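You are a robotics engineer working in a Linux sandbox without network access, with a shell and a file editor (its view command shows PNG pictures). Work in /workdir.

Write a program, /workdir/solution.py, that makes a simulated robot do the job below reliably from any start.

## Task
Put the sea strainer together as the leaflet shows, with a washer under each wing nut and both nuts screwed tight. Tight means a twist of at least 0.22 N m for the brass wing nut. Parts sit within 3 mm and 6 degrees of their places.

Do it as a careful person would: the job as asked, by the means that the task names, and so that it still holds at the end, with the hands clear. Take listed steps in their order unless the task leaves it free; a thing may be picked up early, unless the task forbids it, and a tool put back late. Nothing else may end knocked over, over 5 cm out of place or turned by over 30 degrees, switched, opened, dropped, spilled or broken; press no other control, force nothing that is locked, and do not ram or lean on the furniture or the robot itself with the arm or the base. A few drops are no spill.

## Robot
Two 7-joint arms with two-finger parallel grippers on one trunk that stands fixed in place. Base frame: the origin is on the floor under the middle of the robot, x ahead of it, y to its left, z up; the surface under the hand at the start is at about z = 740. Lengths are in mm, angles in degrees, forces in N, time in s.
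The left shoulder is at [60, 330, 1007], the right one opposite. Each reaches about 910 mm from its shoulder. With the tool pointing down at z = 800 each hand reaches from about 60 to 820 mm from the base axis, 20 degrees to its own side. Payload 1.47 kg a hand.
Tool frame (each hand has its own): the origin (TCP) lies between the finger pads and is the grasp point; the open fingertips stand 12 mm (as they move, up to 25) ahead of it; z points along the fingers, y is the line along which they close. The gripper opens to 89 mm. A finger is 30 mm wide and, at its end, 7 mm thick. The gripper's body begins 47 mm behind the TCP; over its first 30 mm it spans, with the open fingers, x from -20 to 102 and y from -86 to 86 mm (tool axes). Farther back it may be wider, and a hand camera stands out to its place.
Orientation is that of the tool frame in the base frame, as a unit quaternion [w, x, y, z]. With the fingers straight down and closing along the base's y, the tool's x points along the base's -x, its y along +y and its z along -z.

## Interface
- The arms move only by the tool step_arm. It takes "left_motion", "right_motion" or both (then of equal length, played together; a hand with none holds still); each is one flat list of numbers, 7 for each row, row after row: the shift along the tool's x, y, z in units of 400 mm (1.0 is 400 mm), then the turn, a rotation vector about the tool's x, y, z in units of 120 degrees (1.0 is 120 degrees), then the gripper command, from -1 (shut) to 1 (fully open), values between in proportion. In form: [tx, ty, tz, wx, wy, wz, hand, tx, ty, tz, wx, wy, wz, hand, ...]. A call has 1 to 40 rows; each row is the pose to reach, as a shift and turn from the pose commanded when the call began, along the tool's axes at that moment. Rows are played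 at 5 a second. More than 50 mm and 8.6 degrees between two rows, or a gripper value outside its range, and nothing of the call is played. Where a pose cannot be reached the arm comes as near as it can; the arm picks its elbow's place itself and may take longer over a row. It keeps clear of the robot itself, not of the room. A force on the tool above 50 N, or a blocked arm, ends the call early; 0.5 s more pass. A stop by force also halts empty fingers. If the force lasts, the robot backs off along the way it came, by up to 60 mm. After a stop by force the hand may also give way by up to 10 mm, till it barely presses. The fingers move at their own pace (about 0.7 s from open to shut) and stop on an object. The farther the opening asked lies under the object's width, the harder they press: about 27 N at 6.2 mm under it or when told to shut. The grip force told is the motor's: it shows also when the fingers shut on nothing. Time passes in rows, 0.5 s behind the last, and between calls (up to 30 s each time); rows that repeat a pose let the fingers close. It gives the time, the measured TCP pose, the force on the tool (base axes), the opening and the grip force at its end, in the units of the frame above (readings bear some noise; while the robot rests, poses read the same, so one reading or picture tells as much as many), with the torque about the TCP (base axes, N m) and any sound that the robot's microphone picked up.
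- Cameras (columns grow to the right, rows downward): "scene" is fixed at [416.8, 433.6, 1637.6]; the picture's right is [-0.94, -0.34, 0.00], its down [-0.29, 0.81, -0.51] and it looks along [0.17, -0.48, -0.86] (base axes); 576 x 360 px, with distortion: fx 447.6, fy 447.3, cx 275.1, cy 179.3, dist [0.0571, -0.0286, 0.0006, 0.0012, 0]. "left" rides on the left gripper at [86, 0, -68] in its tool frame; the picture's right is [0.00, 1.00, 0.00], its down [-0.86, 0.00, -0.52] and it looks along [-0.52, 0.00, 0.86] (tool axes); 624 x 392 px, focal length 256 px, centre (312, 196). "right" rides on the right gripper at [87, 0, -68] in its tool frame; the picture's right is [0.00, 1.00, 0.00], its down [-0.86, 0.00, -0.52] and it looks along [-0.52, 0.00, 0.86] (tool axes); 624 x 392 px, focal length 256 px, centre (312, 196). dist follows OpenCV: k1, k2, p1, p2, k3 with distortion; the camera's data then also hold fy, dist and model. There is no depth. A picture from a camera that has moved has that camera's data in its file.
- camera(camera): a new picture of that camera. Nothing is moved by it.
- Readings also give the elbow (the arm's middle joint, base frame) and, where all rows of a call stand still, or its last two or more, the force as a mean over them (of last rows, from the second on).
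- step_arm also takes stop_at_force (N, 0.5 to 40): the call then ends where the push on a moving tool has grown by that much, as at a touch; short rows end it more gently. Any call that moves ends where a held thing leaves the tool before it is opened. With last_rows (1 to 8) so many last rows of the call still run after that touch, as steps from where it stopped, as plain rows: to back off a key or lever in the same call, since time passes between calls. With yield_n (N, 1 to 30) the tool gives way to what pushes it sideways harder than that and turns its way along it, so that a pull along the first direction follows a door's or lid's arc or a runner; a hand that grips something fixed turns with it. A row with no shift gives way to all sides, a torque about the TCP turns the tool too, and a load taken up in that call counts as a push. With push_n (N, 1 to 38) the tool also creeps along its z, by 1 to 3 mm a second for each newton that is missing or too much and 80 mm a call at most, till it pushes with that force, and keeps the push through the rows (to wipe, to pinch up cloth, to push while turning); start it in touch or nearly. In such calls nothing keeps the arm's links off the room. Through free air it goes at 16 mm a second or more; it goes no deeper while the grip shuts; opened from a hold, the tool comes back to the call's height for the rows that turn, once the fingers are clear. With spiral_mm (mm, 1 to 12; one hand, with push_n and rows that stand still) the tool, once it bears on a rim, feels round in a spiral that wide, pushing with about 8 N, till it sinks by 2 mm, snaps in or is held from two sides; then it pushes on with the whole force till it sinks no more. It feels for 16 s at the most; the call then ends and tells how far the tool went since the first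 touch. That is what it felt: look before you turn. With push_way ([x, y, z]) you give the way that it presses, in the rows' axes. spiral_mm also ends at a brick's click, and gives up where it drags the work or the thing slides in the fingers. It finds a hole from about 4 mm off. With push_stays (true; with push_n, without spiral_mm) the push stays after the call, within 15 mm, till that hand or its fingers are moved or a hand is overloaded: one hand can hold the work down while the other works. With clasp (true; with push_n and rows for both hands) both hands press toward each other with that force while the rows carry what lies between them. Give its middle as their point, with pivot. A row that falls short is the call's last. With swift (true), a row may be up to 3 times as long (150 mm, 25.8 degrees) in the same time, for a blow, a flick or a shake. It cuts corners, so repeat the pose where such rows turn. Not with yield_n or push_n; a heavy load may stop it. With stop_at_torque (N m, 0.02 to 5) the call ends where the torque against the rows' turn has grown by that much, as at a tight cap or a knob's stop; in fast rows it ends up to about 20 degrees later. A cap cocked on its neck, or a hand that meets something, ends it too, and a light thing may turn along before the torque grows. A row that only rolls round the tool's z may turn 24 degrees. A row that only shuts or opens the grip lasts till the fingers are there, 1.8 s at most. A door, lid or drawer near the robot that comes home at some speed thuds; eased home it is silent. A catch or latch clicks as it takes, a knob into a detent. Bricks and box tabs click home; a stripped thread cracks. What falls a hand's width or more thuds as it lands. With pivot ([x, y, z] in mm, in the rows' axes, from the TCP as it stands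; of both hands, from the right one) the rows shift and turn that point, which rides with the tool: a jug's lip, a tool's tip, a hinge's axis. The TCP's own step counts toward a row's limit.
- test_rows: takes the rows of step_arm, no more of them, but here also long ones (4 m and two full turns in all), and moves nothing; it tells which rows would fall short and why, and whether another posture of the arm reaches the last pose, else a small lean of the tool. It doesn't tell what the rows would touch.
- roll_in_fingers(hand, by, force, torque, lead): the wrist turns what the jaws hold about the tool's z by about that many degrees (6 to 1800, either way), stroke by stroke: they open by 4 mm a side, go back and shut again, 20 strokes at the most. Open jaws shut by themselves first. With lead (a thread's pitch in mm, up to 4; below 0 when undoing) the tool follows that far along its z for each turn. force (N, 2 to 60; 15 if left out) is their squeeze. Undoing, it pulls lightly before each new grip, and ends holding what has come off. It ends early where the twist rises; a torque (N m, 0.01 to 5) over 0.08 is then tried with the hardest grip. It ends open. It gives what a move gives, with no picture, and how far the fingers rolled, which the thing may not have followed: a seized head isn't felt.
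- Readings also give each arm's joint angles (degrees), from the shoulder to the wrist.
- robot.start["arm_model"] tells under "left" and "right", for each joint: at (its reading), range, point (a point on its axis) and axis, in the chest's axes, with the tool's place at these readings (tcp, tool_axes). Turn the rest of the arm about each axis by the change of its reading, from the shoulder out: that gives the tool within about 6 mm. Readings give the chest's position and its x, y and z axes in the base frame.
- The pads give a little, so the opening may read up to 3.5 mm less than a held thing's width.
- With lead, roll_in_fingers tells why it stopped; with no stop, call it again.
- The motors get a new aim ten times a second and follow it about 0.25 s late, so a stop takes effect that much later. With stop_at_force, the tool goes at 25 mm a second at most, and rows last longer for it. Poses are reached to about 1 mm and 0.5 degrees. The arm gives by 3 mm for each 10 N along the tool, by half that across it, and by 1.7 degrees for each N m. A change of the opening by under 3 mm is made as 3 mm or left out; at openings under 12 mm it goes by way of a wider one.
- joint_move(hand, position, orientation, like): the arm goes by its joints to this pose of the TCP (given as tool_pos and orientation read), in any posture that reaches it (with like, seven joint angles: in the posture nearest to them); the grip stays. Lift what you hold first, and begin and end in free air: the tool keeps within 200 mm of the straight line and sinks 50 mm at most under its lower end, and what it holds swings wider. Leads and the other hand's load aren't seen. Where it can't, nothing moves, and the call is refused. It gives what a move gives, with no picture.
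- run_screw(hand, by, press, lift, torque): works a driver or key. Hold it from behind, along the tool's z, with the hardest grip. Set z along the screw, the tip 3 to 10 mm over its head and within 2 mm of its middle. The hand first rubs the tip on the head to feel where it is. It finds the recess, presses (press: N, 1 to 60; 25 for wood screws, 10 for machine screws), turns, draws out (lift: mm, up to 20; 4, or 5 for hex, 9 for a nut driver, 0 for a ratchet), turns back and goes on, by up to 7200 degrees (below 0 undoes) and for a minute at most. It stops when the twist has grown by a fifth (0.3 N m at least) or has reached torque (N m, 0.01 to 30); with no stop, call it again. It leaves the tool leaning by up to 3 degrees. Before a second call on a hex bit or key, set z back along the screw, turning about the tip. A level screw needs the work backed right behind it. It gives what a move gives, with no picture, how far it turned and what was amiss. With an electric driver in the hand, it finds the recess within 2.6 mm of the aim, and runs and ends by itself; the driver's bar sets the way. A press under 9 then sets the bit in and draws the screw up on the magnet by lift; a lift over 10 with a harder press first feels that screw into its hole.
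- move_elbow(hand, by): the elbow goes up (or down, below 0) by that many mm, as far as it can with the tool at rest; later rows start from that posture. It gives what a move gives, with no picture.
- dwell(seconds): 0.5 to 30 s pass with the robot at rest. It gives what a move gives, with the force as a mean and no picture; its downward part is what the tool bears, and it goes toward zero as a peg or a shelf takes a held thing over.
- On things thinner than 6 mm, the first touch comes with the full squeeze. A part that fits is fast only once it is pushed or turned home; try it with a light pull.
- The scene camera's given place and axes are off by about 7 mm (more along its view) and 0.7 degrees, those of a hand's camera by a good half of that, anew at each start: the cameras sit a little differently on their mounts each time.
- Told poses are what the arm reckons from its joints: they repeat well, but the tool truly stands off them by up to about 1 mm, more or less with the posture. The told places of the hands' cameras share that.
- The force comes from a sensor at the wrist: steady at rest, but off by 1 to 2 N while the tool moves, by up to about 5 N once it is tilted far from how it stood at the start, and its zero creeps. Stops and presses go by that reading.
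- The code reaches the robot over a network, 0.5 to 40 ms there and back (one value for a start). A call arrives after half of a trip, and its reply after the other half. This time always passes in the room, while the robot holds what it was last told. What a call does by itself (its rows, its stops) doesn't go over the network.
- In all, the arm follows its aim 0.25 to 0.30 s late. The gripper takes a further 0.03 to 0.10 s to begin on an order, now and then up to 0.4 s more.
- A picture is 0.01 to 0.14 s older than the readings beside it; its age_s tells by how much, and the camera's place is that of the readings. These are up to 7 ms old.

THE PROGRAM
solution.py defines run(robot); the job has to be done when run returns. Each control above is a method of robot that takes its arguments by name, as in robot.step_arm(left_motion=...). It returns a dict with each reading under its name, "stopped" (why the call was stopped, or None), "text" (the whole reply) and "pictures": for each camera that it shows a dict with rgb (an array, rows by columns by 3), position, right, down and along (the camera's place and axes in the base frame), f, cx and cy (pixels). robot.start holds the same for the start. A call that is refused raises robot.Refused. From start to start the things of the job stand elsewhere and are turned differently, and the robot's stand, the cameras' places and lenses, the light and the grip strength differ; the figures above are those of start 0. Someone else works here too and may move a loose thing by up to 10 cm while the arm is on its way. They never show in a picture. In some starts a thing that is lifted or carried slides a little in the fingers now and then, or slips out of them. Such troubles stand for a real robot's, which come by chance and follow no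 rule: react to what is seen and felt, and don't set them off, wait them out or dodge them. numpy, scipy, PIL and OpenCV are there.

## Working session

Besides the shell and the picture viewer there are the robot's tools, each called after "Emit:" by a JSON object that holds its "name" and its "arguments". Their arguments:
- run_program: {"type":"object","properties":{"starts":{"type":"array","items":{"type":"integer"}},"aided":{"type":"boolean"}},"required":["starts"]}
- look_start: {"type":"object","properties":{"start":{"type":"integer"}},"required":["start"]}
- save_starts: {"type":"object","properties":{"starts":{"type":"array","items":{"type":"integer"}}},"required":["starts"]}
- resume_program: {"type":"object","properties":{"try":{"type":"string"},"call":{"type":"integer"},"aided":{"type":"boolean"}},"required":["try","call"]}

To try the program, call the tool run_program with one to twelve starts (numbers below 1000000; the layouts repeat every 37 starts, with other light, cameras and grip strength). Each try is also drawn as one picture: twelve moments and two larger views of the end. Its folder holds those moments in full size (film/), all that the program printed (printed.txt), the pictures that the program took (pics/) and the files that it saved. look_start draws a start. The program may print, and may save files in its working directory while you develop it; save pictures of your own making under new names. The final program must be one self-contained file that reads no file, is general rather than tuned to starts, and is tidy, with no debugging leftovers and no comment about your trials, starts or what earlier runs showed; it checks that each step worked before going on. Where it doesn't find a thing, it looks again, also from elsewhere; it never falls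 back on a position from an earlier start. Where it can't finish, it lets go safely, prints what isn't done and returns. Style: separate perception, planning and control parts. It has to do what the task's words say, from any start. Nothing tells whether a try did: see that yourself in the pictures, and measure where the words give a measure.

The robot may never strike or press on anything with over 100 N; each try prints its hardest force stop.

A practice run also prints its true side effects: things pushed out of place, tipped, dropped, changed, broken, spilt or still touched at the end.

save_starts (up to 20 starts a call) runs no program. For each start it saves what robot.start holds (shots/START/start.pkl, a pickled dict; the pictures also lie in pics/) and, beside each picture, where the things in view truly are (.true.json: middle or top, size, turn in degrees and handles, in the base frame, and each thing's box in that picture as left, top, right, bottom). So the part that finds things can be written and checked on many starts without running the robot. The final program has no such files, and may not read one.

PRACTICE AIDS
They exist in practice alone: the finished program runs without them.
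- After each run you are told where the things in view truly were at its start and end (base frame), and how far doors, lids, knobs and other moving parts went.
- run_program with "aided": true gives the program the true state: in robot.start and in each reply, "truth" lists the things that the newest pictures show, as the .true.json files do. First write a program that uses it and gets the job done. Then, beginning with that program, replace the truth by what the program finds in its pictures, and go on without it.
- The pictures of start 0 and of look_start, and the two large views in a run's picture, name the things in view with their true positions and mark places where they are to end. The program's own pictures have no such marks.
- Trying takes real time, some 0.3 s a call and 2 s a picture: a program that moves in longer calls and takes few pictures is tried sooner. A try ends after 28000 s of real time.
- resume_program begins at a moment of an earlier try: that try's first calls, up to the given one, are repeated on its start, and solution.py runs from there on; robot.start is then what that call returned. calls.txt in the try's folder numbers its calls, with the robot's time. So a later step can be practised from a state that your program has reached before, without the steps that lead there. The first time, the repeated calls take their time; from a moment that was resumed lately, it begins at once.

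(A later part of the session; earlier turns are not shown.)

```bash
cd /workdir; cat src/p3_plan.py
```

```text
# ======================================================================================
# Planning: reach, room, grips and ways
# ======================================================================================

SIDE = {"left": 1.0, "right": -1.0}
SHOULDER = {hand: np.array([60.0, 330.0 * side, 1007.0]) for hand, side in SIDE.items()}
UPPER_ARM, FOREARM, WRIST_OFFSET, WRIST_TO_TCP = 297.7, 351.1, 76.0, 246.8
FOREARM_CRANK = 12.8
LONGEST_STRETCH = UPPER_ARM + FOREARM - 5.0
ROLL_RANGE = (20.0, 335.0)
DOWN = pose(np.diag([-1.0, 1.0, -1.0]))
FULLY_OPEN = 89.0
HOVER_HEIGHT = STUD_TOP + 10.0
RELEASE_HEIGHT = {"seal": 4.0, "washer": 7.0, "nut": 6.0}

Plan = namedtuple("Plan", "hand part tool entry pinch seats cost")


@dataclass
class Pinch:
    """A way to take a part, in the part's own frame."""

    point: tuple  # lies between the pads
    across: np.ndarray  # the line along which they close
    depth: float  # how far the tips go past the point
    slack: float  # by how much they may stay short of that
    width: float  # the opening on the part
    opening: float  # the opening on the way to it
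    may_seat: bool = True
    leans: tuple = (0, 8, -8, 16, -16, 25, -25, 35, -35)  # about the closing line
    offset: float = 9.0  # how far the point may lie toward the lower edge of a leaning finger
    press: float = 0.0  # how far the tips are pressed on what the part lies on
    cost: float = 0.0


def wrist_of(hand, tools):
    """The wrist's centre for tool poses, when the arm is to be stretched least."""
    axis = tools[..., :3, 2]
    on_axis = tools[..., :3, 3] - WRIST_TO_TCP * axis
    back = SHOULDER[hand] - on_axis
    return on_axis + WRIST_OFFSET * unit(back - axis * (back * axis).sum(-1)[..., None])


def forearm_of(hand, wrist):
    """The way from the wrist to the elbow, when the elbow stands as high as it can."""
    back = SHOULDER[hand] - wrist
    stretch, back = norm(back)[..., None], unit(back)
    along = np.minimum((stretch ** 2 + FOREARM ** 2 - UPPER_ARM ** 2) / (2 * stretch), FOREARM)
    return back * along + unit(UP - back * back[..., 2:]) * np.sqrt(FOREARM ** 2 - along ** 2)


def outward(hand, tools):
    """The bearing of the wrist from the shoulder."""
    way = tools[..., :3, 3] - WRIST_TO_TCP * tools[..., :3, 2] - SHOULDER[hand]
    return np.degrees(np.arctan2(way[..., 1], way[..., 0]))


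def heading_of(tools):
    """How far tools are turned about the upright, their lean left aside."""
    x, z = tools[..., :3, 0], tools[..., :3, 2]
    level = x + (x[..., 2] / (1 - z[..., 2]))[..., None] * (z - UP)
    return np.degrees(np.arctan2(-level[..., 1], -level[..., 0]))


def roll_of(hand, tools):
    """The turn of the wrist's last joint; at 0 the camera stands toward the shoulder."""
    return (SIDE[hand] * (heading_of(tools) - outward(hand, tools)) + 10) % 360 - 10


def tool_pose(hand, point, roll, lean=0.0, back=0.0):
    """A tool that points at a point from some way back, leaning toward its shoulder."""
    way = bearing(np.asarray(point) - SHOULDER[hand])
    return shift(*point) @ turn(z=way) @ turn(y=-lean) @ turn(z=SIDE[hand] * roll) @ DOWN @ shift(z=-back)


def strain(hand, tools):
    """How awkward tool poses are for an arm; infinite where it cannot take them."""
    wrist = wrist_of(hand, tools)
    stretch, forearm = norm(wrist - SHOULDER[hand]), forearm_of(hand, wrist)
    way, axis, roll = np.radians(outward(hand, tools)), tools[..., :3, 2], roll_of(hand, tools)
    ahead = np.degrees(np.arctan2(axis[..., 0] * np.cos(way) + axis[..., 1] * np.sin(way), -axis[..., 2]))
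    aside = np.degrees(np.arcsin(np.clip(abs(axis[..., 1] * np.cos(way) - axis[..., 0] * np.sin(way)), 0, 1)))
    bend = np.degrees(np.arccos(forearm[..., 2] / FOREARM)) - FOREARM_CRANK - ahead
    spare_roll = np.minimum(roll - ROLL_RANGE[0], ROLL_RANGE[1] - roll) - 0.8 * aside
    across = np.maximum(-SIDE[hand] * np.degrees(way) - 50, 0)
    cost = (25 * ramp(stretch, LONGEST_STRETCH - 45, LONGEST_STRETCH) + 10 * ramp(-stretch, -300, -210)
            + 6 * ramp(-spare_roll, -25, 0) + 0.4 * np.maximum(aside - 20, 0) + 0.1 * np.maximum(-ahead - 15, 0)
            + np.maximum(18 - bend, 0) + across)
    possible = (stretch < LONGEST_STRETCH) & (stretch > 200) & (spare_roll > 0) & (across < 22) & (bend > -12)
    return np.where(possible, cost, np.inf)


def lean_of(tools):
    return np.degrees(np.arccos(np.clip(-tools[..., 2, 2], -1, 1)))


def box_points(boxes, spacing):
    """Points all over the faces of boxes."""
    clouds = []
    for ranges in boxes:
        axes = [np.linspace(a, b, int(np.ceil(abs(b - a) / spacing)) + 1) for a, b in ranges]
        grid = np.stack(np.meshgrid(*axes, indexing="ij"), -1)
        inner = np.zeros(grid.shape[:3], bool)
        inner[1:-1, 1:-1, 1:-1] = True
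        clouds.append(grid[~inner])
    return np.vstack(clouds)


@functools.lru_cache(None)
def hand_points(gap):
    """Points on the fingertips, and on the rest of the hand."""
    boxes = finger_boxes(gap)
    return box_points(boxes[:2] + boxes[4:6], 6.0), box_points(boxes[2:4] + boxes[6:] + PALM_BOXES, 13.0)


class Space:
    """The heights of all that a hand must keep clear of, as it stands now, and the room under overhangs."""

    CELL = GRID_CELL / 2

    def __init__(self, world, skip=None):
        unknown = np.where(world.ground.height > 30, world.ground.height, 0)
        self.arm_heights = self._finer(grow(unknown * world.ground.viewed, 12))
        unknown = self._finer(grow(unknown, 1))
        solids = [points[start:start + count] - TABLE_Z * UP for kind, place in world.models(skip)
                  for points in [apply(place, SHAPES[kind].points)]
                  for start, count in zip(SHAPES[kind].starts, SHAPES[kind].counts)]
        self.heights = np.maximum(self._raster(solids), unknown)
        self.near_heights, self.wide_heights = grow(self.heights, 1), grow(self.heights, 3)
        standing = [points for points in solids if points[:, 2].min() < 14]
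        self.floors = grow(np.maximum(self._raster(standing), unknown), 1)
        depths = [(0, 0, Ground.TALLEST) + points * (1, 1, -1) for points in solids if points[:, 2].min() >= 14]
        depths = grow(self._raster(depths), 3)
        self.ceilings = np.where(depths > 0, Ground.TALLEST - depths - 4, -np.inf)

    @staticmethod
    def _finer(image):
        return cv2.resize(image, None, fx=2, fy=2, interpolation=cv2.INTER_NEAREST)

    def _cells(self, points):
        return ((points[..., :2] - GRID_CORNER) / self.CELL - 0.5)[..., ::-1]

    def _raster(self, solids):
        heights = np.zeros(2 * np.array(GRID_SHAPE), np.float32)
        for points in sorted(solids, key=lambda points: points[:, 2].max()):
            fill_hull(heights, self._cells(points), points[:, 2].max())
        return heights

    def clearance(self, hand, tools, gap, load=None, snug=False, beneath=False):
        """How far each tool pose could sink before the hand, its arm or its load met something."""
        def carried(points):
            return points @ np.swapaxes(tools[..., :3, :3], -1, -2) + tools[..., None, :3, 3]

        def over(heights, points, outside=Ground.TALLEST):
            cells, levels = self._cells(points), points[..., 2] - TABLE_Z
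            heights = look_up(heights, cells, outside)
            if beneath:
                heights = np.where(levels < look_up(self.ceilings, cells, 0.0), look_up(self.floors, cells, 0.0), heights)
            return (levels - heights).min(-1)

        tips, rest = hand_points(round(gap))
        room = np.minimum(over(self.heights if snug else self.near_heights, carried(tips)),
                          over(self.near_heights if snug else self.wide_heights, carried(rest)) - 4)
        if load is not None:
            room = np.minimum(room, over(self.wide_heights, carried(load)))
        wrist = wrist_of(hand, tools)
        forearm = forearm_of(hand, wrist)
        links = np.concatenate([wrist[..., None, :] + forearm[..., None, :] * np.linspace(0, 0.8, 6)[:, None],
                                carried(np.array([(0, 0, -200.0), (0, 0, -260.0)]))], axis=-2)
        return np.minimum(room, over(self.arm_heights, links, 0.0) - 58)


def route(hand, start, start_roll, goal, space, gap, load=None, margin=18.0):
    """The legs of a way over all obstacles: straight up, across, straight down. None if there is none."""
    ends = (start, goal)
    leans = [swing(-UP, tool[:3, 2]) for tool in ends]
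    rolls = (start_roll, roll_of(hand, goal))
    headings = [outward(hand, tool) + SIDE[hand] * roll for tool, roll in zip(ends, rolls)]
    length = max(norm(goal[:3, 3] - start[:3, 3]), 1.5 * abs(headings[1] - headings[0]), 2 * norm(leans[1] - leans[0]))
    shares = np.linspace(0, 1, int(length / 10) + 2)

    def between(pair, share):
        return pair[0] + (pair[1] - pair[0]) * share

    tools = np.array([shift(*between((start[:3, 3], goal[:3, 3]), share)) @ turn(*between(leans, share))
                      @ turn(z=between(headings, share)) @ DOWN for share in shares])
    for _ in range(3):
        lifts = np.maximum(margin - space.clearance(hand, tools, gap, load), 0)
        lifts = (lifts - 12.0 * abs(np.subtract.outer(*[np.arange(len(tools))] * 2))).max(1)
        tools[:, 2, 3] += np.minimum(np.maximum.accumulate(lifts), np.maximum.accumulate(lifts[::-1])[::-1])
        way = wrist_of(hand, tools) - SHOULDER[hand]
        excess = norm(way[:, :2]) - np.sqrt(np.maximum((LONGEST_STRETCH + 3) ** 2 - way[:, 2] ** 2, 0))
        if excess.max() < 0.5:
            return [[tools[0]], list(tools[1:]), [goal]]
        if excess[-1] > 3 or excess[0] > 8:
            return None
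        tools[:, :2, 3] -= unit(way[:, :2]) * np.maximum(excess, 0)[:, None]
    return None


def viewpoints(hand, point, distance, space, roll, aside=0.0):
    """Tool poses from which the hand's camera sees a point, the handiest and nearest to a roll first."""
    rolls = np.clip(roll + np.arange(-300, 301, 30.0), ROLL_RANGE[0] + 12, ROLL_RANGE[1] - 12)
    options = [(turned, lean) for turned in np.unique(rolls) for lean in (0, 10, 20, 32, 45)]
    tools = np.array([tool_pose(hand, point, turned, lean, distance) @ shift(y=aside) for turned, lean in options])
    lifts = np.maximum(20 - space.clearance(hand, tools, FULLY_OPEN), 0)
    tools[:, 2, 3] += lifts
    costs = strain(hand, tools) + 0.25 * lifts + [0.6 * lean + 0.25 * abs(turned - roll) for turned, lean in options]
    return [(costs[i], tools[i]) for i in np.argsort(costs) if np.isfinite(costs[i])]


def pinches(kind, place):
    x, y = np.eye(3)[:2]
    compass = [turn(z=angle)[:3, 0] for angle in range(0, 360, 15)]
    upright = tilt(place) < 35
    level = compass[:12] if tilt(place) > 165 else [unit(np.cross(UP, place[2, :3]))]
    if kind == "basket":
        return ([Pinch((0, 0, 78), x, 9.0, 6.0, 8.0, 32.0)] if upright
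                else [Pinch((0, 0, 30), way, 9.0, 6.0, 61.0, 89.0, False) for way in level])
    if kind == "seal":
        return [Pinch(40.5 * way + (0, 0, 1.8), way, 2.4, 2.2, 10.5, 29.0) for way in compass]
    if kind == "lid":
        return ([Pinch((0, 0, 24), way, 8.0, 6.0, 50.0, 70.0) for way in compass[:12]] if upright
                else [Pinch((0, 0, 3.5), way, 3.0, 2.5, 64.0, 84.0, False) for way in level])
    if kind == "yoke":
        return ([Pinch((0, 0, 4), x, 3.3, 3.3, 70.0, 89.0)]
                + [Pinch((0, side * 52, 4), y, 3.3, 3.3, 56.0, 72.0, False) for side in (1, -1)]
                + [Pinch((0, side * 50, 4), x, 3.3, 3.3, 24.0, 44.0, False) for side in (1, -1)])
    if kind == "washer":
        underside = (0, 0, 0.8 - 0.8 * np.sign(place[2, 2]))
        by_corner = [Pinch(underside, way, 0.0, 3.5, 22.3, 30.0, leans=(46, -46, 54, -54), offset=15.0, press=3.0)
                     for way in compass[:12]]
        by_pads = [Pinch((0, 0, 0.8), way, 4.6, 3.0, 23.5, 36.0, leans=(0,)) for way in compass[:12]]
        return by_corner + by_pads * bool(place[2, 3] > TABLE_Z + 4.5)
    return nut_pinches(place, compass[:12])


def nut_pinches(place, compass):
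    """The boss of a standing nut, the wing tips of a lying one, and any way at all for a nut that is hemmed in."""
    x, y, z = np.eye(3)
    steep = Pinch.leans + (45, -45, 55, -55)
    if tilt(place) < 35:
        found = [Pinch((0, 0, 6), y, 3.5, 2.5, 17.5, 34.0)]
    else:
        found = [Pinch((0, 0, 17), unit(x - place[2, :3] * place[2, 0]), 7.0, 5.0, 38.6, 54.0, False, steep)]
    for way in compass:
        across = place[:3, :3].T @ turn(z=bearing(place[:3, 0]))[:3, :3] @ way
        along = (SHAPES["nut"].points - 11 * z) @ across
        middle = 11 * z + across * (along.max() + along.min()) / 2
        found.append(Pinch(middle, across, 7.0, 5.0, np.ptp(along), np.ptp(along) + 13, False, steep, 4.0,
                           cost=90 + 40 * abs(way[0])))
    return found


def grips(kind, place):
    """Tool poses that pinch a part, leaning about the closing line by several angles, with their pinches."""
    floor = {"lid": 14.0, "washer": -5.0, "seal": -0.7}.get(kind, 0.0) if tilt(place) < 35 else -100.0
    for pinch in pinches(kind, place):
        across, point = place[:3, :3] @ pinch.across, apply(place, pinch.point)
        down = -place[:3, 2] if tilt(place) < 25 else -UP
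        down = unit(down - across * np.dot(down, across))
        if abs(across[2]) > 0.42:
            continue
        tip = tip_reach(pinch.width)
        corners = np.array([(x, y * (pinch.width / 2 + 4), tip) for x in (15, -15) for y in (1, -1)])
        for way, lean in itertools.product((across, -across), pinch.leans):
            tool = pose(np.c_[np.cross(way, down), way, down], point) @ turn(y=lean)
            tool = tool @ shift(x=np.clip(0.45 * lean, -pinch.offset, pinch.offset), z=pinch.depth - tip)
            lowest = apply(tool, corners)
            sunk = max(floor - apply(inverse(place), lowest)[:, 2].min(), TABLE_Z - lowest[:, 2].min(), 0)
            yield shift(z=sunk) @ tool, pinch


def seat_tools(world, kind, stud, grip, hand):
    """The tool poses that put a held part on its seat, in every way that it may sit, and their costs."""
    seat = world.seat(kind, stud)
    yaws = (0, 180) if kind in ("basket", "yoke") else range(0, 360, 15)
    leans = (0, 2, 4, 6, 8) if stud else (0,)
    way = turn(z=bearing(seat[:3, 3] - SHOULDER[hand]) + 90)[:3, 0]
    options = list(itertools.product(leans, yaws))
    tools = np.array([turn_about(seat[:3, 3], -lean * way) @ seat @ turn(z=yaw) for lean, yaw in options]) @ inverse(grip)
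    tools = shift(z=RELEASE_HEIGHT.get(kind, 0.0)) @ tools
    hover = shift(z=HOVER_HEIGHT - SEAT_HEIGHT[kind] - RELEASE_HEIGHT.get(kind, 0.0))
    costs = np.maximum(strain(hand, tools), strain(hand, hover @ tools)) + [12.0 * lean for lean, _ in options]
    if kind == "nut":
        costs += 0.2 * np.maximum(abs(roll_of(hand, tools) - stroke_rolls(hand)[0]) - 20, 0)
    if kind == "washer":
        costs += 25 * abs(tools[:, :3, 1] @ seat[:3, 1])
    return tools, costs


def stroke_rolls(hand):
    """The rolls between which a hand turns a nut clockwise by half a turn."""
    return (75.0, 255.0) if hand == "right" else (275.0, 95.0)


def best_seat_tool(world, space, kind, stud, grip, gap, hand, extra=lambda tools: 0.0):
    tools, costs = seat_tools(world, kind, stud, grip, hand)
    costs = costs + extra(tools)
    order = [i for i in np.argsort(costs)[:24] if np.isfinite(costs[i])]
    if order:
        for i, room in zip(order, space.clearance(hand, tools[order], gap, snug=True)):
            if room > -3.0:
                return tools[i], costs[i]
    return None, np.inf


def righting_limit(grip):
    """How far the hand can lean over to stand a held part up; its camera is in the way on one side."""
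    down = -grip[:3, 2]
    return 0.0 if abs(down[1]) > 0.6 else 58.0 if down[0] < 0 else 34.0


def shortfall(grip):
    """By how much a held part falls short of upright when the hand leans over as far as it can."""
    return max(np.degrees(np.arccos(np.clip(-grip[2, 2], -1, 1))) - righting_limit(grip), 0.0)


def entry_to(space, hand, part, tool, opening, snug):
    """From where a hand that comes straight down gets to a grip: the grip itself, or beside an overhang; or None."""
    sideways = part.kind in ("nut", "washer") and part.middle[2] < TABLE_Z + 25 and lean_of(tool) > 20
    if space.clearance(hand, tool, opening, snug=snug, beneath=sideways) < -2.5:
        return None
    if not sideways:
        return tool
    way = unit(-tool[:3, 2] * (1, 1, 0)) + 0.3 * UP
    load = apply(inverse(tool) @ part.pose, SHAPES[part.kind].points[::3])
    for back in range(0, 90, 8):
        entry = shift(*way * back) @ tool
        if back and space.clearance(hand, entry, opening, snug=snug, beneath=True) < -2.5:
            break
        if space.clearance(hand, entry, opening, load, snug) > -5:
            return entry
    return None


def grip_costs(world, part, options):
    """How poor grips are, whichever hand takes them."""
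    tools = np.array([tool for tool, _ in options])
    standing = tilt(part.pose) < 35
    askew = np.degrees(np.arccos(np.clip(-tools[:, :3, 2] @ (part.pose[:3, 2] if standing else UP), -1, 1)))
    costs = (0.5 if standing else 0.15) * askew + 0.1 * lean_of(tools) + [pinch.cost for _, pinch in options]
    if part.kind == "seal":
        heights = np.array([apply(part.pose, pinch.point)[2] for _, pinch in options])
        costs += 12 * (heights.max() - heights)
    if part.kind == "washer":
        by_pads = 60 * abs(tools[:, :3, 1] @ world.body[:3, 0]) + 25 * len(part.failed_grips)
        costs = np.where([pinch.press > 0 for _, pinch in options], 70 + 2 * abs(lean_of(tools) - 54), costs + by_pads)
    for failed in part.failed_grips:
        costs += 30 * (norm(tools[:, :3, 3] - failed[:3, 3]) < 12) * (abs(tools[:, :3, 1] @ failed[:3, 1]) > 0.93)
    return costs


def plans(world, part, stud, hand_cost):
    """Ways to take a part, the best first; hand_cost rates tool poses by how far a hand has to go."""
    kind, space = part.kind, Space(world, part)
    options = list(grips(kind, part.pose))
    if not options:
        return []
    tools, base = np.array([tool for tool, _ in options]), grip_costs(world, part, options)
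    ranked = []
    for hand in HANDS:
        costs = base + np.maximum(strain(hand, tools), strain(hand, shift(z=45) @ tools)) + hand_cost(hand, tools)
        ranked += [(costs[i], hand, i) for i in np.flatnonzero(np.isfinite(costs))]
    found = []
    for cost, hand, i in sorted(ranked):
        if len(found) >= 4 and cost > sorted(plan.cost for plan in found)[1]:
            break
        tool, pinch = options[i]
        entry = entry_to(space, hand, part, tool, pinch.opening, False)
        if entry is None:
            pinch, cost = replace(pinch, opening=min(pinch.opening, pinch.width + 9)), cost + 25
            entry = entry_to(space, hand, part, tool, pinch.opening, True)
        if entry is None:
            continue
        grip, seat_cost = inverse(tool) @ part.pose, np.inf
        if pinch.may_seat:
            seat_cost = best_seat_tool(world, space, kind, stud, grip, pinch.width + 10, hand)[1]
        seats = bool(np.isfinite(seat_cost))
        detour = 90 + 20 * (tilt(part.pose) < 35 and not pinch.may_seat) + 0.8 * shortfall(grip) + 60 * (shortfall(grip) > 33)
        cost += 0.5 * norm(entry[:3, 3] - tool[:3, 3]) + (min(seat_cost, 89) if seats else detour)
        found.append(Plan(hand, part, tool, entry, pinch, seats, cost))
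    return sorted(found, key=lambda plan: plan.cost)


def seating_hand(world, kind, stud):
    """The hand that is nearer to a part's seat."""
    return min(HANDS, key=lambda hand: norm(world.seat(kind, stud)[:3, 3] - SHOULDER[hand]))


def free_spots(world, space, part, hand, next_hand):
    """Bare places on the bench for a held part, handy for this hand and for the one that takes it next."""
    busy = ~world.ground.smooth | (space.heights[::2, ::2] > 0)
    busy = cv2.medianBlur(busy.view(np.uint8), 3)
    room = cv2.distanceTransform(1 - busy, cv2.DIST_L2, 5)[::4, ::4] * GRID_CELL - SHAPES[part.kind].radius
    spots = world.ground.cells[::4, ::4]
    costs = 0.8 * np.maximum(50 - room, 0) + 0.04 * norm(spots - part.middle[:2])
    for user in (hand, next_hand):
        costs += 0.25 * np.maximum(abs(norm(spots - SHOULDER[user][:2]) - 530) - 90, 0)
    costs[room < 8] = np.inf
    chosen = []
    while len(chosen) < 14 and np.isfinite(costs.min()):
        best = np.unravel_index(costs.argmin(), costs.shape)
        chosen.append((costs[best], spots[best]))
        costs[norm(spots - spots[best]) < 45] = np.inf
    return chosen


def set_down_tools(world, part, stud, grip, gap, hand):
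    """Tool poses that stand a held part on a free spot as upright as can be, the best first."""
    kind, space = part.kind, Space(world, part)
    next_hand = seating_hand(world, kind, stud)
    load = apply(grip, SHAPES[kind].points)
    lowest = np.vstack([load, box_points(finger_boxes(gap)[::4], 40.0)])
    righting = swing(UP, -grip[:3, 2])
    full = norm(righting)
    limit = min(full, righting_limit(grip))
    leans = [full] if full < 20 else [lean for lean in (full, 58.0, 52.0, 45.0, 34.0, 20.0, 0.0) if lean <= limit]
    tools, costs = [], []
    for lean, yaw in itertools.product(leans, range(0, 360, 20)):
        attitude = turn(z=yaw) @ DOWN @ turn(*(-unit(righting) * lean))
        place = attitude @ grip
        attitude = shift(*-apply(place, SHAPES[kind].middle)[:2], TABLE_Z - apply(attitude, lowest)[:, 2].min()) @ attitude
        cost = 0.9 * (full - lean) + 0.1 * lean + 40 * (full - lean > 33)
        if kind == "yoke":
            cost += 15 * abs(place[:3, 1] @ world.body[:3, 0])
        tools.append(attitude)
        costs.append(cost)
    ranked = []
    for spot_cost, spot in free_spots(world, space, part, hand, next_hand):
        there = shift(*spot) @ np.array(tools)
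        total = spot_cost + np.array(costs) + np.maximum(strain(hand, there), strain(hand, shift(z=50) @ there))
        ranked += [(total[i], there[i]) for i in np.flatnonzero(np.isfinite(total))]
    ranked.sort(key=lambda entry: entry[0])
    return (tool for _, tool in ranked if space.clearance(hand, tool, min(gap + 16, FULLY_OPEN)) > -2.5)


def fork_tool(hand, nut, roll):
    """The tool over a nut, its tips beside the wings, with the least lean that lets the arm reach; or None."""
    tips = nut[:3, 3] + (0, 0, 14.0)
    for lean in np.arange(0, 12.1, 1.0):
        tool = tool_pose(hand, tips, roll, lean, tip_reach(13.0))
        if np.isfinite(strain(hand, shift(z=14) @ tool)):
            return tool
    return None
```

```bash
cd /workdir; cat src/p4_ctl.py
```

```text
# ======================================================================================
# Control: one arm
# ======================================================================================

class Setback(Exception):
    """A step did not go as planned; it may be tried again."""


class Unfinished(Exception):
    """The job cannot be taken any further."""


Load = namedtuple("Load", "part grip width")


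def nearest_on(path, tool):
    """The pose on a path of straight pieces that lies nearest to a tool's place."""
    options = []
    for start, end in zip(path, path[1:]):
        way = end[:3, 3] - start[:3, 3]
        share = np.clip(np.dot(tool[:3, 3] - start[:3, 3], way) / (np.dot(way, way) + 1e-9), 0, 1)
        options.append(shift(*way * share) @ start @ turn(*rotation_vector(inverse(start) @ end) * share))
    return min(options, key=lambda option: norm(option[:3, 3] - tool[:3, 3]))


class Arm:
    """Plays moves on one arm and keeps its last readings, its commanded pose and what it holds."""

    def __init__(self, robot, hand, camera):
        self.robot, self.hand, self.camera = robot, hand, camera
        self.readings = robot.start
        self.aim, self.gap_aim = self.tool, FULLY_OPEN
        self.load = None
        self.parked = False

    def _reading(self, name):
        return np.array(self.readings[f"{self.hand}_{name}"], float)

    @property
    def tool(self):
        w, x, y, z = self._reading("orientation")
        return pose(Rotation.from_quat([x, y, z, w]).as_matrix(), self._reading("tool_pos"))

    @property
    def gap(self):
        return float(self._reading("finger_gap"))

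    @property
    def squeeze(self):
        return float(self._reading("grip_force"))

    @property
    def force(self):
        return self._reading("force")

    @property
    def twist(self):
        """The torque that works against a clockwise turn about the upright."""
        return float(self._reading("torque")[2])

    @property
    def joints(self):
        return self._reading("joint angles")

    @property
    def roll(self):
        """The commanded roll, on the same winding as the wrist's last joint."""
        wound = self.joints[6] + 180.0
        return wound + wrap(roll_of(self.hand, self.aim) - wound)

    @property
    def spare_turn(self):
        """How far the wrist can still turn clockwise."""
        return ROLL_RANGE[1] - self.roll if self.hand == "right" else self.roll - ROLL_RANGE[0]

    @property
    def twisted(self):
        """Whether the arm has drifted far from the posture that plans count on: elbow up, wrist bent down."""
        return bool((abs(self.joints[[0, 2, 4]]) > (130, 80, 110)).any() or self.joints[5] < -15)

    def raise_elbow(self):
        for _ in range(3):
            before = self.joints
            if before[1] < 15 or not 35 < abs(before[2]) < 120:
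                break
            self.readings = self.robot.move_elbow(hand=self.hand, by=150)
            self.aim = self.tool
            if abs(self.joints[2] - before[2]) < 3:
                break

    def untwist(self, tool):
        """Goes by the joints to a pose high beside the trunk, in the plain posture."""
        x, y, z, w = map(float, Rotation.from_matrix(tool[:3, :3]).as_quat())
        plain = [-22.0, -45.0, 0.0, 135.0, 0.0, 90.0, float(roll_of(self.hand, tool)) - 180.0]
        try:
            self.readings = self.robot.joint_move(hand=self.hand, position=tool[:3, 3].tolist(),
                                                  orientation=[w, x, y, z], like=plain)
        except self.robot.Refused:
            return
        self.aim = self.tool

    def view(self, picture=None):
        picture = picture or self.robot.camera(camera=self.hand)["pictures"][self.hand]
        return View(picture, self.camera, self.tool, self.gap)

    def _rows(self, tools, gaps):
        rows, turned = [], np.zeros(3)
        for tool, gap in zip(tools, gaps):
            step = inverse(self.aim) @ tool
            vector = rotation_vector(step)
            way = unit(vector if norm(vector) > 1e-6 else turned)
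            turned = min((vector + laps * 360 * way for laps in (0, 1, -1)), key=lambda option: norm(option - turned))
            rows += [*(step[:3, 3] / 400), *(turned / 120), np.clip(gap / 44.5 - 1, -1, 1)]
        return {f"{self.hand}_motion": [float(value) for value in rows]}

    def _steps(self, legs, pace):
        """Cuts legs, each a list of poses, into rows of even length."""
        rows, last = [], self.aim
        for leg in legs:
            knots = [last] + list(leg)
            moves = [(b[:3, 3] - a[:3, 3], rotation_vector(inverse(a) @ b)) for a, b in zip(knots, knots[1:])]
            ends = np.cumsum([max(norm(way) / pace, norm(vector) / 8.0, 1e-9) for way, vector in moves])
            if ends[-1] > 1e-3:
                count = int(np.ceil(ends[-1]))
                for mark in np.interp(np.linspace(0, ends[-1], count + 1)[1:], np.r_[0, ends], np.arange(len(knots))):
                    i = min(int(mark), len(moves) - 1)
                    rows.append(shift(*moves[i][0] * (mark - i)) @ knots[i] @ turn(*moves[i][1] * (mark - i)))
            last = knots[-1]
        return rows or [last]

    def play(self, tools, **options):
        """Plays rows; returns whether a touch or a twist that was asked to end them did so."""
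        self.parked = False
        resumed = 0
        while tools:
            chunk = tools[:40 if norm(rotation_vector(inverse(self.aim) @ tools[:21][-1])) < 80 or len(tools) < 21 else 20]
            self.readings = self.robot.step_arm(**self._rows(chunk, [self.gap_aim] * len(chunk)), **options)
            stop = self.readings["stopped"]
            if stop and "row's line" in stop:
                self.aim = nearest_on([self.aim] + chunk, self.tool)
            else:
                self.aim = self.tool if stop else chunk[-1]
            if stop and "left the tool" in stop:
                if self.load and not self.holds():
                    raise Setback(f"the {self.load.part.kind} slipped out of the fingers")
                resumed += 1
                if resumed > 6:
                    raise Setback("the hand keeps stopping")
                reached = np.argmin([norm(tool[:3, 3] - self.aim[:3, 3]) + norm(rotation_vector(inverse(tool) @ self.aim))
                                     for tool in chunk])
                tools = self._steps([[tools[reached]]], 25.0) + tools[reached + 1:]
            elif stop and ("asked" in stop or "spiral_mm" in options and "limit" not in stop):
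                return True
            elif stop:
                raise Setback(f"the {self.hand} arm was stopped: {stop}")
            else:
                tools = tools[len(chunk):]
        return False

    def holds(self):
        return self.gap > 0.5 * self.load.width and self.squeeze > 0.3

    def reaches(self, legs):
        rows = self._steps(legs, 150.0)
        rows = rows[::-max(len(rows) // 12, 1)][::-1]
        return "fall short" not in self.robot.test_rows(**self._rows(rows, [self.gap_aim] * len(rows)))["text"]

    def follow(self, legs, pace=45.0):
        goal = legs[-1][-1]
        self.play(self._steps(legs, pace))
        miss = inverse(goal) @ self.tool
        if norm(miss[:3, 3]) > 8 or norm(rotation_vector(miss)) > 5:
            raise Setback(f"the {self.hand} arm fell short of its pose")
        self.aim = self.tool

    def move(self, goal, pace=25.0):
        self.follow([[goal]], pace)

    def lower(self, goal, force=4.0, pace=2.5, last=4.0):
        """Goes straight to a pose, the last millimetres very slowly; returns whether it touched on the way."""
        way = goal[:3, 3] - self.aim[:3, 3]
        rows = self._steps([[shift(*-unit(way) * min(last, norm(way))) @ goal]], pace)
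        count = int(np.ceil(min(last, norm(way)) / 0.9))
        rows += [shift(*(rows[-1][:3, 3] - goal[:3, 3]) * share) @ goal for share in np.linspace(1, 0, count + 1)[1:]]
        return self.play(rows, stop_at_force=force)

    def set_gap(self, gap):
        self.gap_aim = gap
        self.play([self.aim] * 2)

    def press(self, tools, force, **options):
        """Plays rows while pressing straight down."""
        way = [float(value) for value in -self.aim[2, :3]]
        self.play(tools, push_n=force, push_way=way, **options)
        self.aim = shift(z=-0.3 * force) @ self.tool

    def spin_rows(self, angle, pace, sink=0.0):
        count = int(np.ceil(abs(angle) / pace))
        return [self.aim @ shift(z=sink * share) @ turn(z=angle * share) for share in np.linspace(0, 1, count + 1)[1:]]

    def wind_up(self, snug, tight):
        """Turns clockwise, at last in small steps, till the half-closed fingers hold a twist at rest."""
        rest = self.twist
        self.play(self.spin_rows(self.spare_turn - 45, 4.0), stop_at_torque=snug)
        while self.spare_turn > 5:
            self.play(self.spin_rows(4.0, 2.0))
            if self.twist - rest > tight and abs(self.gap - self.gap_aim) < 3:
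                return True
        return False
```

```bash
cd /workdir; sed -n 1,280p src/p5_job.py
```

```text
# ======================================================================================
# The job
# ======================================================================================

TIGHT_TWIST, SNUG_TWIST = 0.36, 0.14
STUDS = (1, -1)
FORK_GAP, FORK_CLEAR_GAP, FORK_PLAY = 13.0, 49.0, 17.0


class Job:
    def __init__(self, robot):
        self.world = World()
        self.arms = {hand: Arm(robot, hand, self.world.cameras[hand]) for hand in HANDS}
        self.first_views = {hand: arm.view(robot.start["pictures"][hand]) for hand, arm in self.arms.items()}
        self.tight = set()

    # ---- getting about ----

    def travel(self, arm, goal, gap=None):
        """Takes a hand to a pose over all obstacles; returns False, without moving it, if it cannot get there."""
        for other in self.arms.values():
            if other is not arm:
                self.park(other)
        if arm.twisted:
            self.park(arm)
        arrived = self._go(arm, goal, gap)
        if arrived:
            arm.raise_elbow()
        return arrived

    def _go(self, arm, goal, gap):
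        load = arm.load and apply(arm.load.grip, SHAPES[arm.load.part.kind].points)
        space = Space(self.world, arm.load and arm.load.part)
        legs = route(arm.hand, arm.aim, arm.roll, goal, space, arm.gap, load)
        if legs and gap is not None and abs(gap - arm.gap_aim) > 1:
            risen = legs[0][0]
            legs = route(arm.hand, risen, arm.roll, goal, space, gap)
            legs = legs and [[risen]] + legs
            if not legs or not arm.reaches(legs):
                return False
            if norm(legs[1][0][:3, 3] - arm.aim[:3, 3]) > 2:
                arm.follow(legs[:2])
            arm.gap_aim, legs = gap, legs[2:]
        elif not legs or not arm.reaches(legs):
            return False
        arm.follow(legs, 30.0 if arm.load else 45.0)
        return True

    def park(self, arm):
        """Takes a hand out of the other's way, to its own side, and puts its arm's posture right."""
        if arm.parked:
            return
        spot = (300.0, 430.0 * SIDE[arm.hand], TABLE_Z + Ground.TALLEST + 55)
        roll = np.clip(arm.roll, 60, 290)
        tools = [tool_pose(arm.hand, spot, turned, lean) for lean in (0, 30, 60) for turned in (roll, 130.0)]
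        if not any(self._go(arm, tool, None if arm.load else FULLY_OPEN) for tool in tools):
            raise Setback(f"the {arm.hand} arm found no way aside")
        if arm.twisted or abs(arm.joints[2]) > 25 or lean_of(arm.aim) > 10:
            arm.untwist(tools[0])
        arm.parked = True

    def hand_cost(self, hand, tools):
        arm = self.arms[hand]
        return 6.0 * arm.parked + 0.03 * abs(roll_of(hand, tools) - arm.roll)

    # ---- looking ----

    def look(self, arm):
        view = arm.view()
        if arm.load:
            arm.load.part.pose = view.tool @ arm.load.grip
        self.world.update(view)
        return view

    def view_of(self, point, distance, hands=HANDS, roll=None, aside=0.0):
        """Brings a camera to look at a point; returns its arm, or None."""
        space = Space(self.world)
        options = [(cost + 8 * self.arms[hand].parked, hand, tool) for hand in hands for cost, tool in
                   viewpoints(hand, point, distance, space, self.arms[hand].roll if roll is None else roll, aside)[:3]]
        for _, hand, tool in sorted(options, key=lambda option: option[0]):
            if self.travel(self.arms[hand], tool, FULLY_OPEN):
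                return self.arms[hand]
        return None

    def survey(self):
        """Finds the body, learns from it how each camera sits, and takes stock of the bench."""
        world = self.world
        for view in self.first_views.values():
            world.spot_body(view)
        for point in self.search_points():
            if world.body_rating > 0.3:
                break
            arm = self.view_of(point, 330.0)
            if arm:
                world.spot_body(arm.view())
        if world.body is None:
            raise Unfinished("the strainer's body was not found")
        poses, views = [], []
        for hand in HANDS:
            own = []
            for roll, distance, aside in ((45, 240, 0), (125, 170, 70), (215, 200, -80), (295, 120, 0), (170, 260, 40)):
                if self.view_of(apply(world.body, (0, 0, 80)), distance, [hand], roll, aside):
                    own.append(self.arms[hand].view())
                    world.spot_body(own[-1])
                if len(own) == 4:
                    break
            poses.append(calibrate(own, world.body, []) if own else None)
            views += own
        if any(place is None for place in poses):
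            raise Unfinished("the cameras could not be calibrated on the body")
        step = inverse(poses[0]) @ poses[1]
        world.body = poses[0] @ shift(*step[:3, 3] / 2) @ turn(z=wrap(rotation_vector(step)[2], 180) / 2)
        for view in list(self.first_views.values()) + views:
            world.update(view)

    def search_points(self):
        points = [np.array([x, y, TABLE_Z]) for x in (420.0, 620.0, 820.0) for y in (-440.0, -220.0, 0.0, 220.0, 440.0)]
        return sorted(points, key=lambda point: (point[1] > 0, norm(point - (620, 0, TABLE_Z))))

    def find(self, kind):
        """The loose parts of a kind whose places are known; searches the bench while there are none."""
        world = self.world

        def known():
            return [part for part in world.parts if part.kind == kind and part.state == LOOSE and part.pose is not None]

        hints = [part.last_place for part in world.parts
                 if part.kind == kind and part.state == LOOSE and part.last_place is not None]
        looks = [((*hint[:2], TABLE_Z + 60 * world.by_body(hint)), 170.0, roll) for hint in hints for roll in (None, 110, 290)]
        looks += [(apply(world.body @ turn(z=angle), (90, 0, 20)), 150.0, None) for angle in range(45, 360, 90)]
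        for roll in (60, 240):
            looks += [(point, 210.0, roll) for point in self.search_points()]
        for count, (point, distance, roll) in enumerate(looks):
            if known():
                break
            if count == len(looks) // 2:
                world.ruled_out.clear()
            arm = self.view_of(point, distance, roll=roll)
            if arm:
                self.look(arm)
        if not known():
            raise Unfinished(f"no {kind} was found")
        return known()

    # ---- taking and putting down ----

    def approach(self, kind, stud):
        """Brings a hand over a part, looking and planning anew as it nears; returns the plan."""
        last, stage, studied = None, 0, 0
        for _ in range(10):
            options = sorted((plan for part in self.find(kind) for plan in plans(self.world, part, stud, self.hand_cost)[:4]),
                             key=lambda plan: plan.cost - 25 * self._continues(plan, last))
            if stage == 2 and options and self._continues(options[0], last):
                return options[0]
            near = options and last and options[0].hand == last.hand and norm(options[0].part.middle - last.tool[:3, 3]) < 130
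            stage = min(stage, 1) if near else 0
            last = next((plan for plan in options if self.hover(plan, (105.0, 52.0)[stage])), None)
            if last:
                self.look(self.arms[last.hand])
                stage += 1
            elif studied < 2:
                self.study(self.find(kind)[-studied])
                studied += 1
            else:
                self.world.distrust(self.find(kind)[0])
                break
        raise Setback(f"no hand got a good way to the {kind}")

    def hover(self, plan, height):
        """Holds the open hand that high over a part, turned as for its grip; returns whether it got there."""
        top = apply(plan.part.pose, SHAPES[plan.part.kind].points)[:, 2].max()
        over = shift(z=max(top + height - plan.entry[2, 3], 25.0)) @ plan.entry
        over = shift(z=max(8 - Space(self.world).clearance(plan.hand, over, FULLY_OPEN), 0)) @ over
        if self.travel(self.arms[plan.hand], over, FULLY_OPEN):
            return True
        plan.part.failed_grips.append(plan.tool)
        return False

    @staticmethod
    def _continues(plan, last):
        if last is None or plan.hand != last.hand:
            return False
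        step = inverse(last.tool) @ plan.tool
        return bool(norm(step[:3, 3]) < 9 and norm(rotation_vector(step)) < 12)

    def study(self, part):
        """Looks at a part and what surrounds it from two sides."""
        point = part.middle
        for roll in (80, 260):
            arm = self.view_of(point, 150.0, roll=roll)
            if arm:
                self.look(arm)

    def reach_in(self, plan):
        """Brings the fingers down on both sides of a part."""
        arm, part, pinch = self.arms[plan.hand], plan.part, plan.pinch
        top = apply(part.pose, SHAPES[part.kind].points)[:, 2].max()
        tips = apply(plan.tool, hand_points(round(pinch.opening))[0])[:, 2].min()
        arm.gap_aim = pinch.opening
        arm.follow([[shift(z=arm.aim[2, 3] - plan.entry[2, 3]) @ plan.entry],
                    [shift(z=max(top + 5 - tips, 6)) @ plan.entry]], 12.0)
        if norm(plan.entry[:3, 3] - plan.tool[:3, 3]) > 1 and any(
                arm.lower(shift(z=2.5) @ tool, pace=4.0) for tool in (plan.entry, plan.tool)):
            arm.move(shift(z=6) @ plan.entry, 8.0)
            raise Setback(f"a finger met something beside the {part.kind}")
        to_touch = tips < TABLE_Z + 1.5 or pinch.press > 0
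        touched = arm.lower(shift(z=-2.5 * to_touch) @ plan.tool, last=6.0 if to_touch else 2.0)
        if arm.tool[2, 3] - plan.tool[2, 3] > pinch.slack:
            raise Setback(f"a finger met something over the {part.kind}")
        if touched and pinch.press:
            arm.play([shift(z=-pinch.press) @ arm.tool] * 2)

    def take(self, plan):
        """Grips a part, lifts it a little and finds how it sits in the fingers."""
        arm, part, pinch = self.arms[plan.hand], plan.part, plan.pinch
        part.failed_grips.append(plan.tool)
        self.reach_in(plan)
        arm.set_gap(0.0)
        width, off = arm.gap, inverse(arm.tool) @ plan.tool
        if abs(width - pinch.width) < 4.5 or part.kind == "nut" and 12 < width < 43:
            part.state = HELD
            arm.load = Load(part, shift(off[0, 3], 0, off[2, 3]) @ inverse(plan.tool) @ part.pose, width)
        else:
            arm.set_gap(pinch.opening)
        if norm(plan.entry[:3, 3] - plan.tool[:3, 3]) > 1:
            arm.follow([[shift(z=3) @ plan.tool], [shift(z=3) @ plan.entry]], 6.0)
        if not arm.load:
            part.views = []
            raise Setback(f"the fingers did not close on the {part.kind}")
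        load = apply(arm.load.grip, SHAPES[part.kind].points)
        room = Space(self.world, part).clearance(arm.hand, arm.aim, width, load)
        arm.move(shift(z=16 + max(-room, 0)) @ arm.aim, 8.0)
        self.check_load(arm)

    def check_load(self, arm):
        """Makes sure that the hand still holds its part and measures how; returns the view."""
        part = arm.load.part
        if not arm.holds():
            raise Setback(f"the {part.kind} slipped out of the fingers")
        view = arm.view()
        found = self.world.in_hand(part, view, arm.load.grip)
        if found.score > 0.35:
            arm.load = arm.load._replace(grip=inverse(view.tool) @ found.pose)
        part.put(view.tool @ arm.load.grip)
        return view

    def let_go(self, arm, by=14.0):
        """Opens the fingers; the part is then taken to be where it was held."""
        part, grip, width = arm.load
        arm.load, part.state, part.failed_grips = None, LOOSE, []
        part.put(arm.tool @ grip)
        arm.set_gap(min(max(width, arm.gap) + by, FULLY_OPEN))

    def set_down(self, arm, stud):
        """Stands the held part on a free spot, as upright as the hand can."""
        part, grip, _ = arm.load
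        for tool in itertools.islice(set_down_tools(self.world, part, stud, grip, arm.gap, arm.hand), 0, 40, 2):
            if self.travel(arm, shift(z=18) @ tool):
                break
        else:
            raise Setback(f"no free spot was in reach for the {part.kind}")
        arm.lower(shift(z=-8) @ tool, force=3.0, pace=1.6, last=1.0)
        self.let_go(arm, 16.0)
        if tilt(part.pose) < 40:
            part.put(shift(*part.pose[:2, 3], TABLE_Z) @ turn(*swing(part.pose[:3, 2], UP)) @ pose(part.pose[:3, :3]))
        arm.move(shift(z=45) @ arm.aim @ shift(z=-12), 12.0)

    def recover(self, setback):
        print(f"Trying again: {setback}.")
        self.free_hands()

    def free_hands(self):
        """Puts down what a hand still holds, and forgets the place of a part that fell."""
        for arm in self.arms.values():
            if arm.load and arm.holds():
                try:
                    self.set_down(arm, None)
                except Setback:
```

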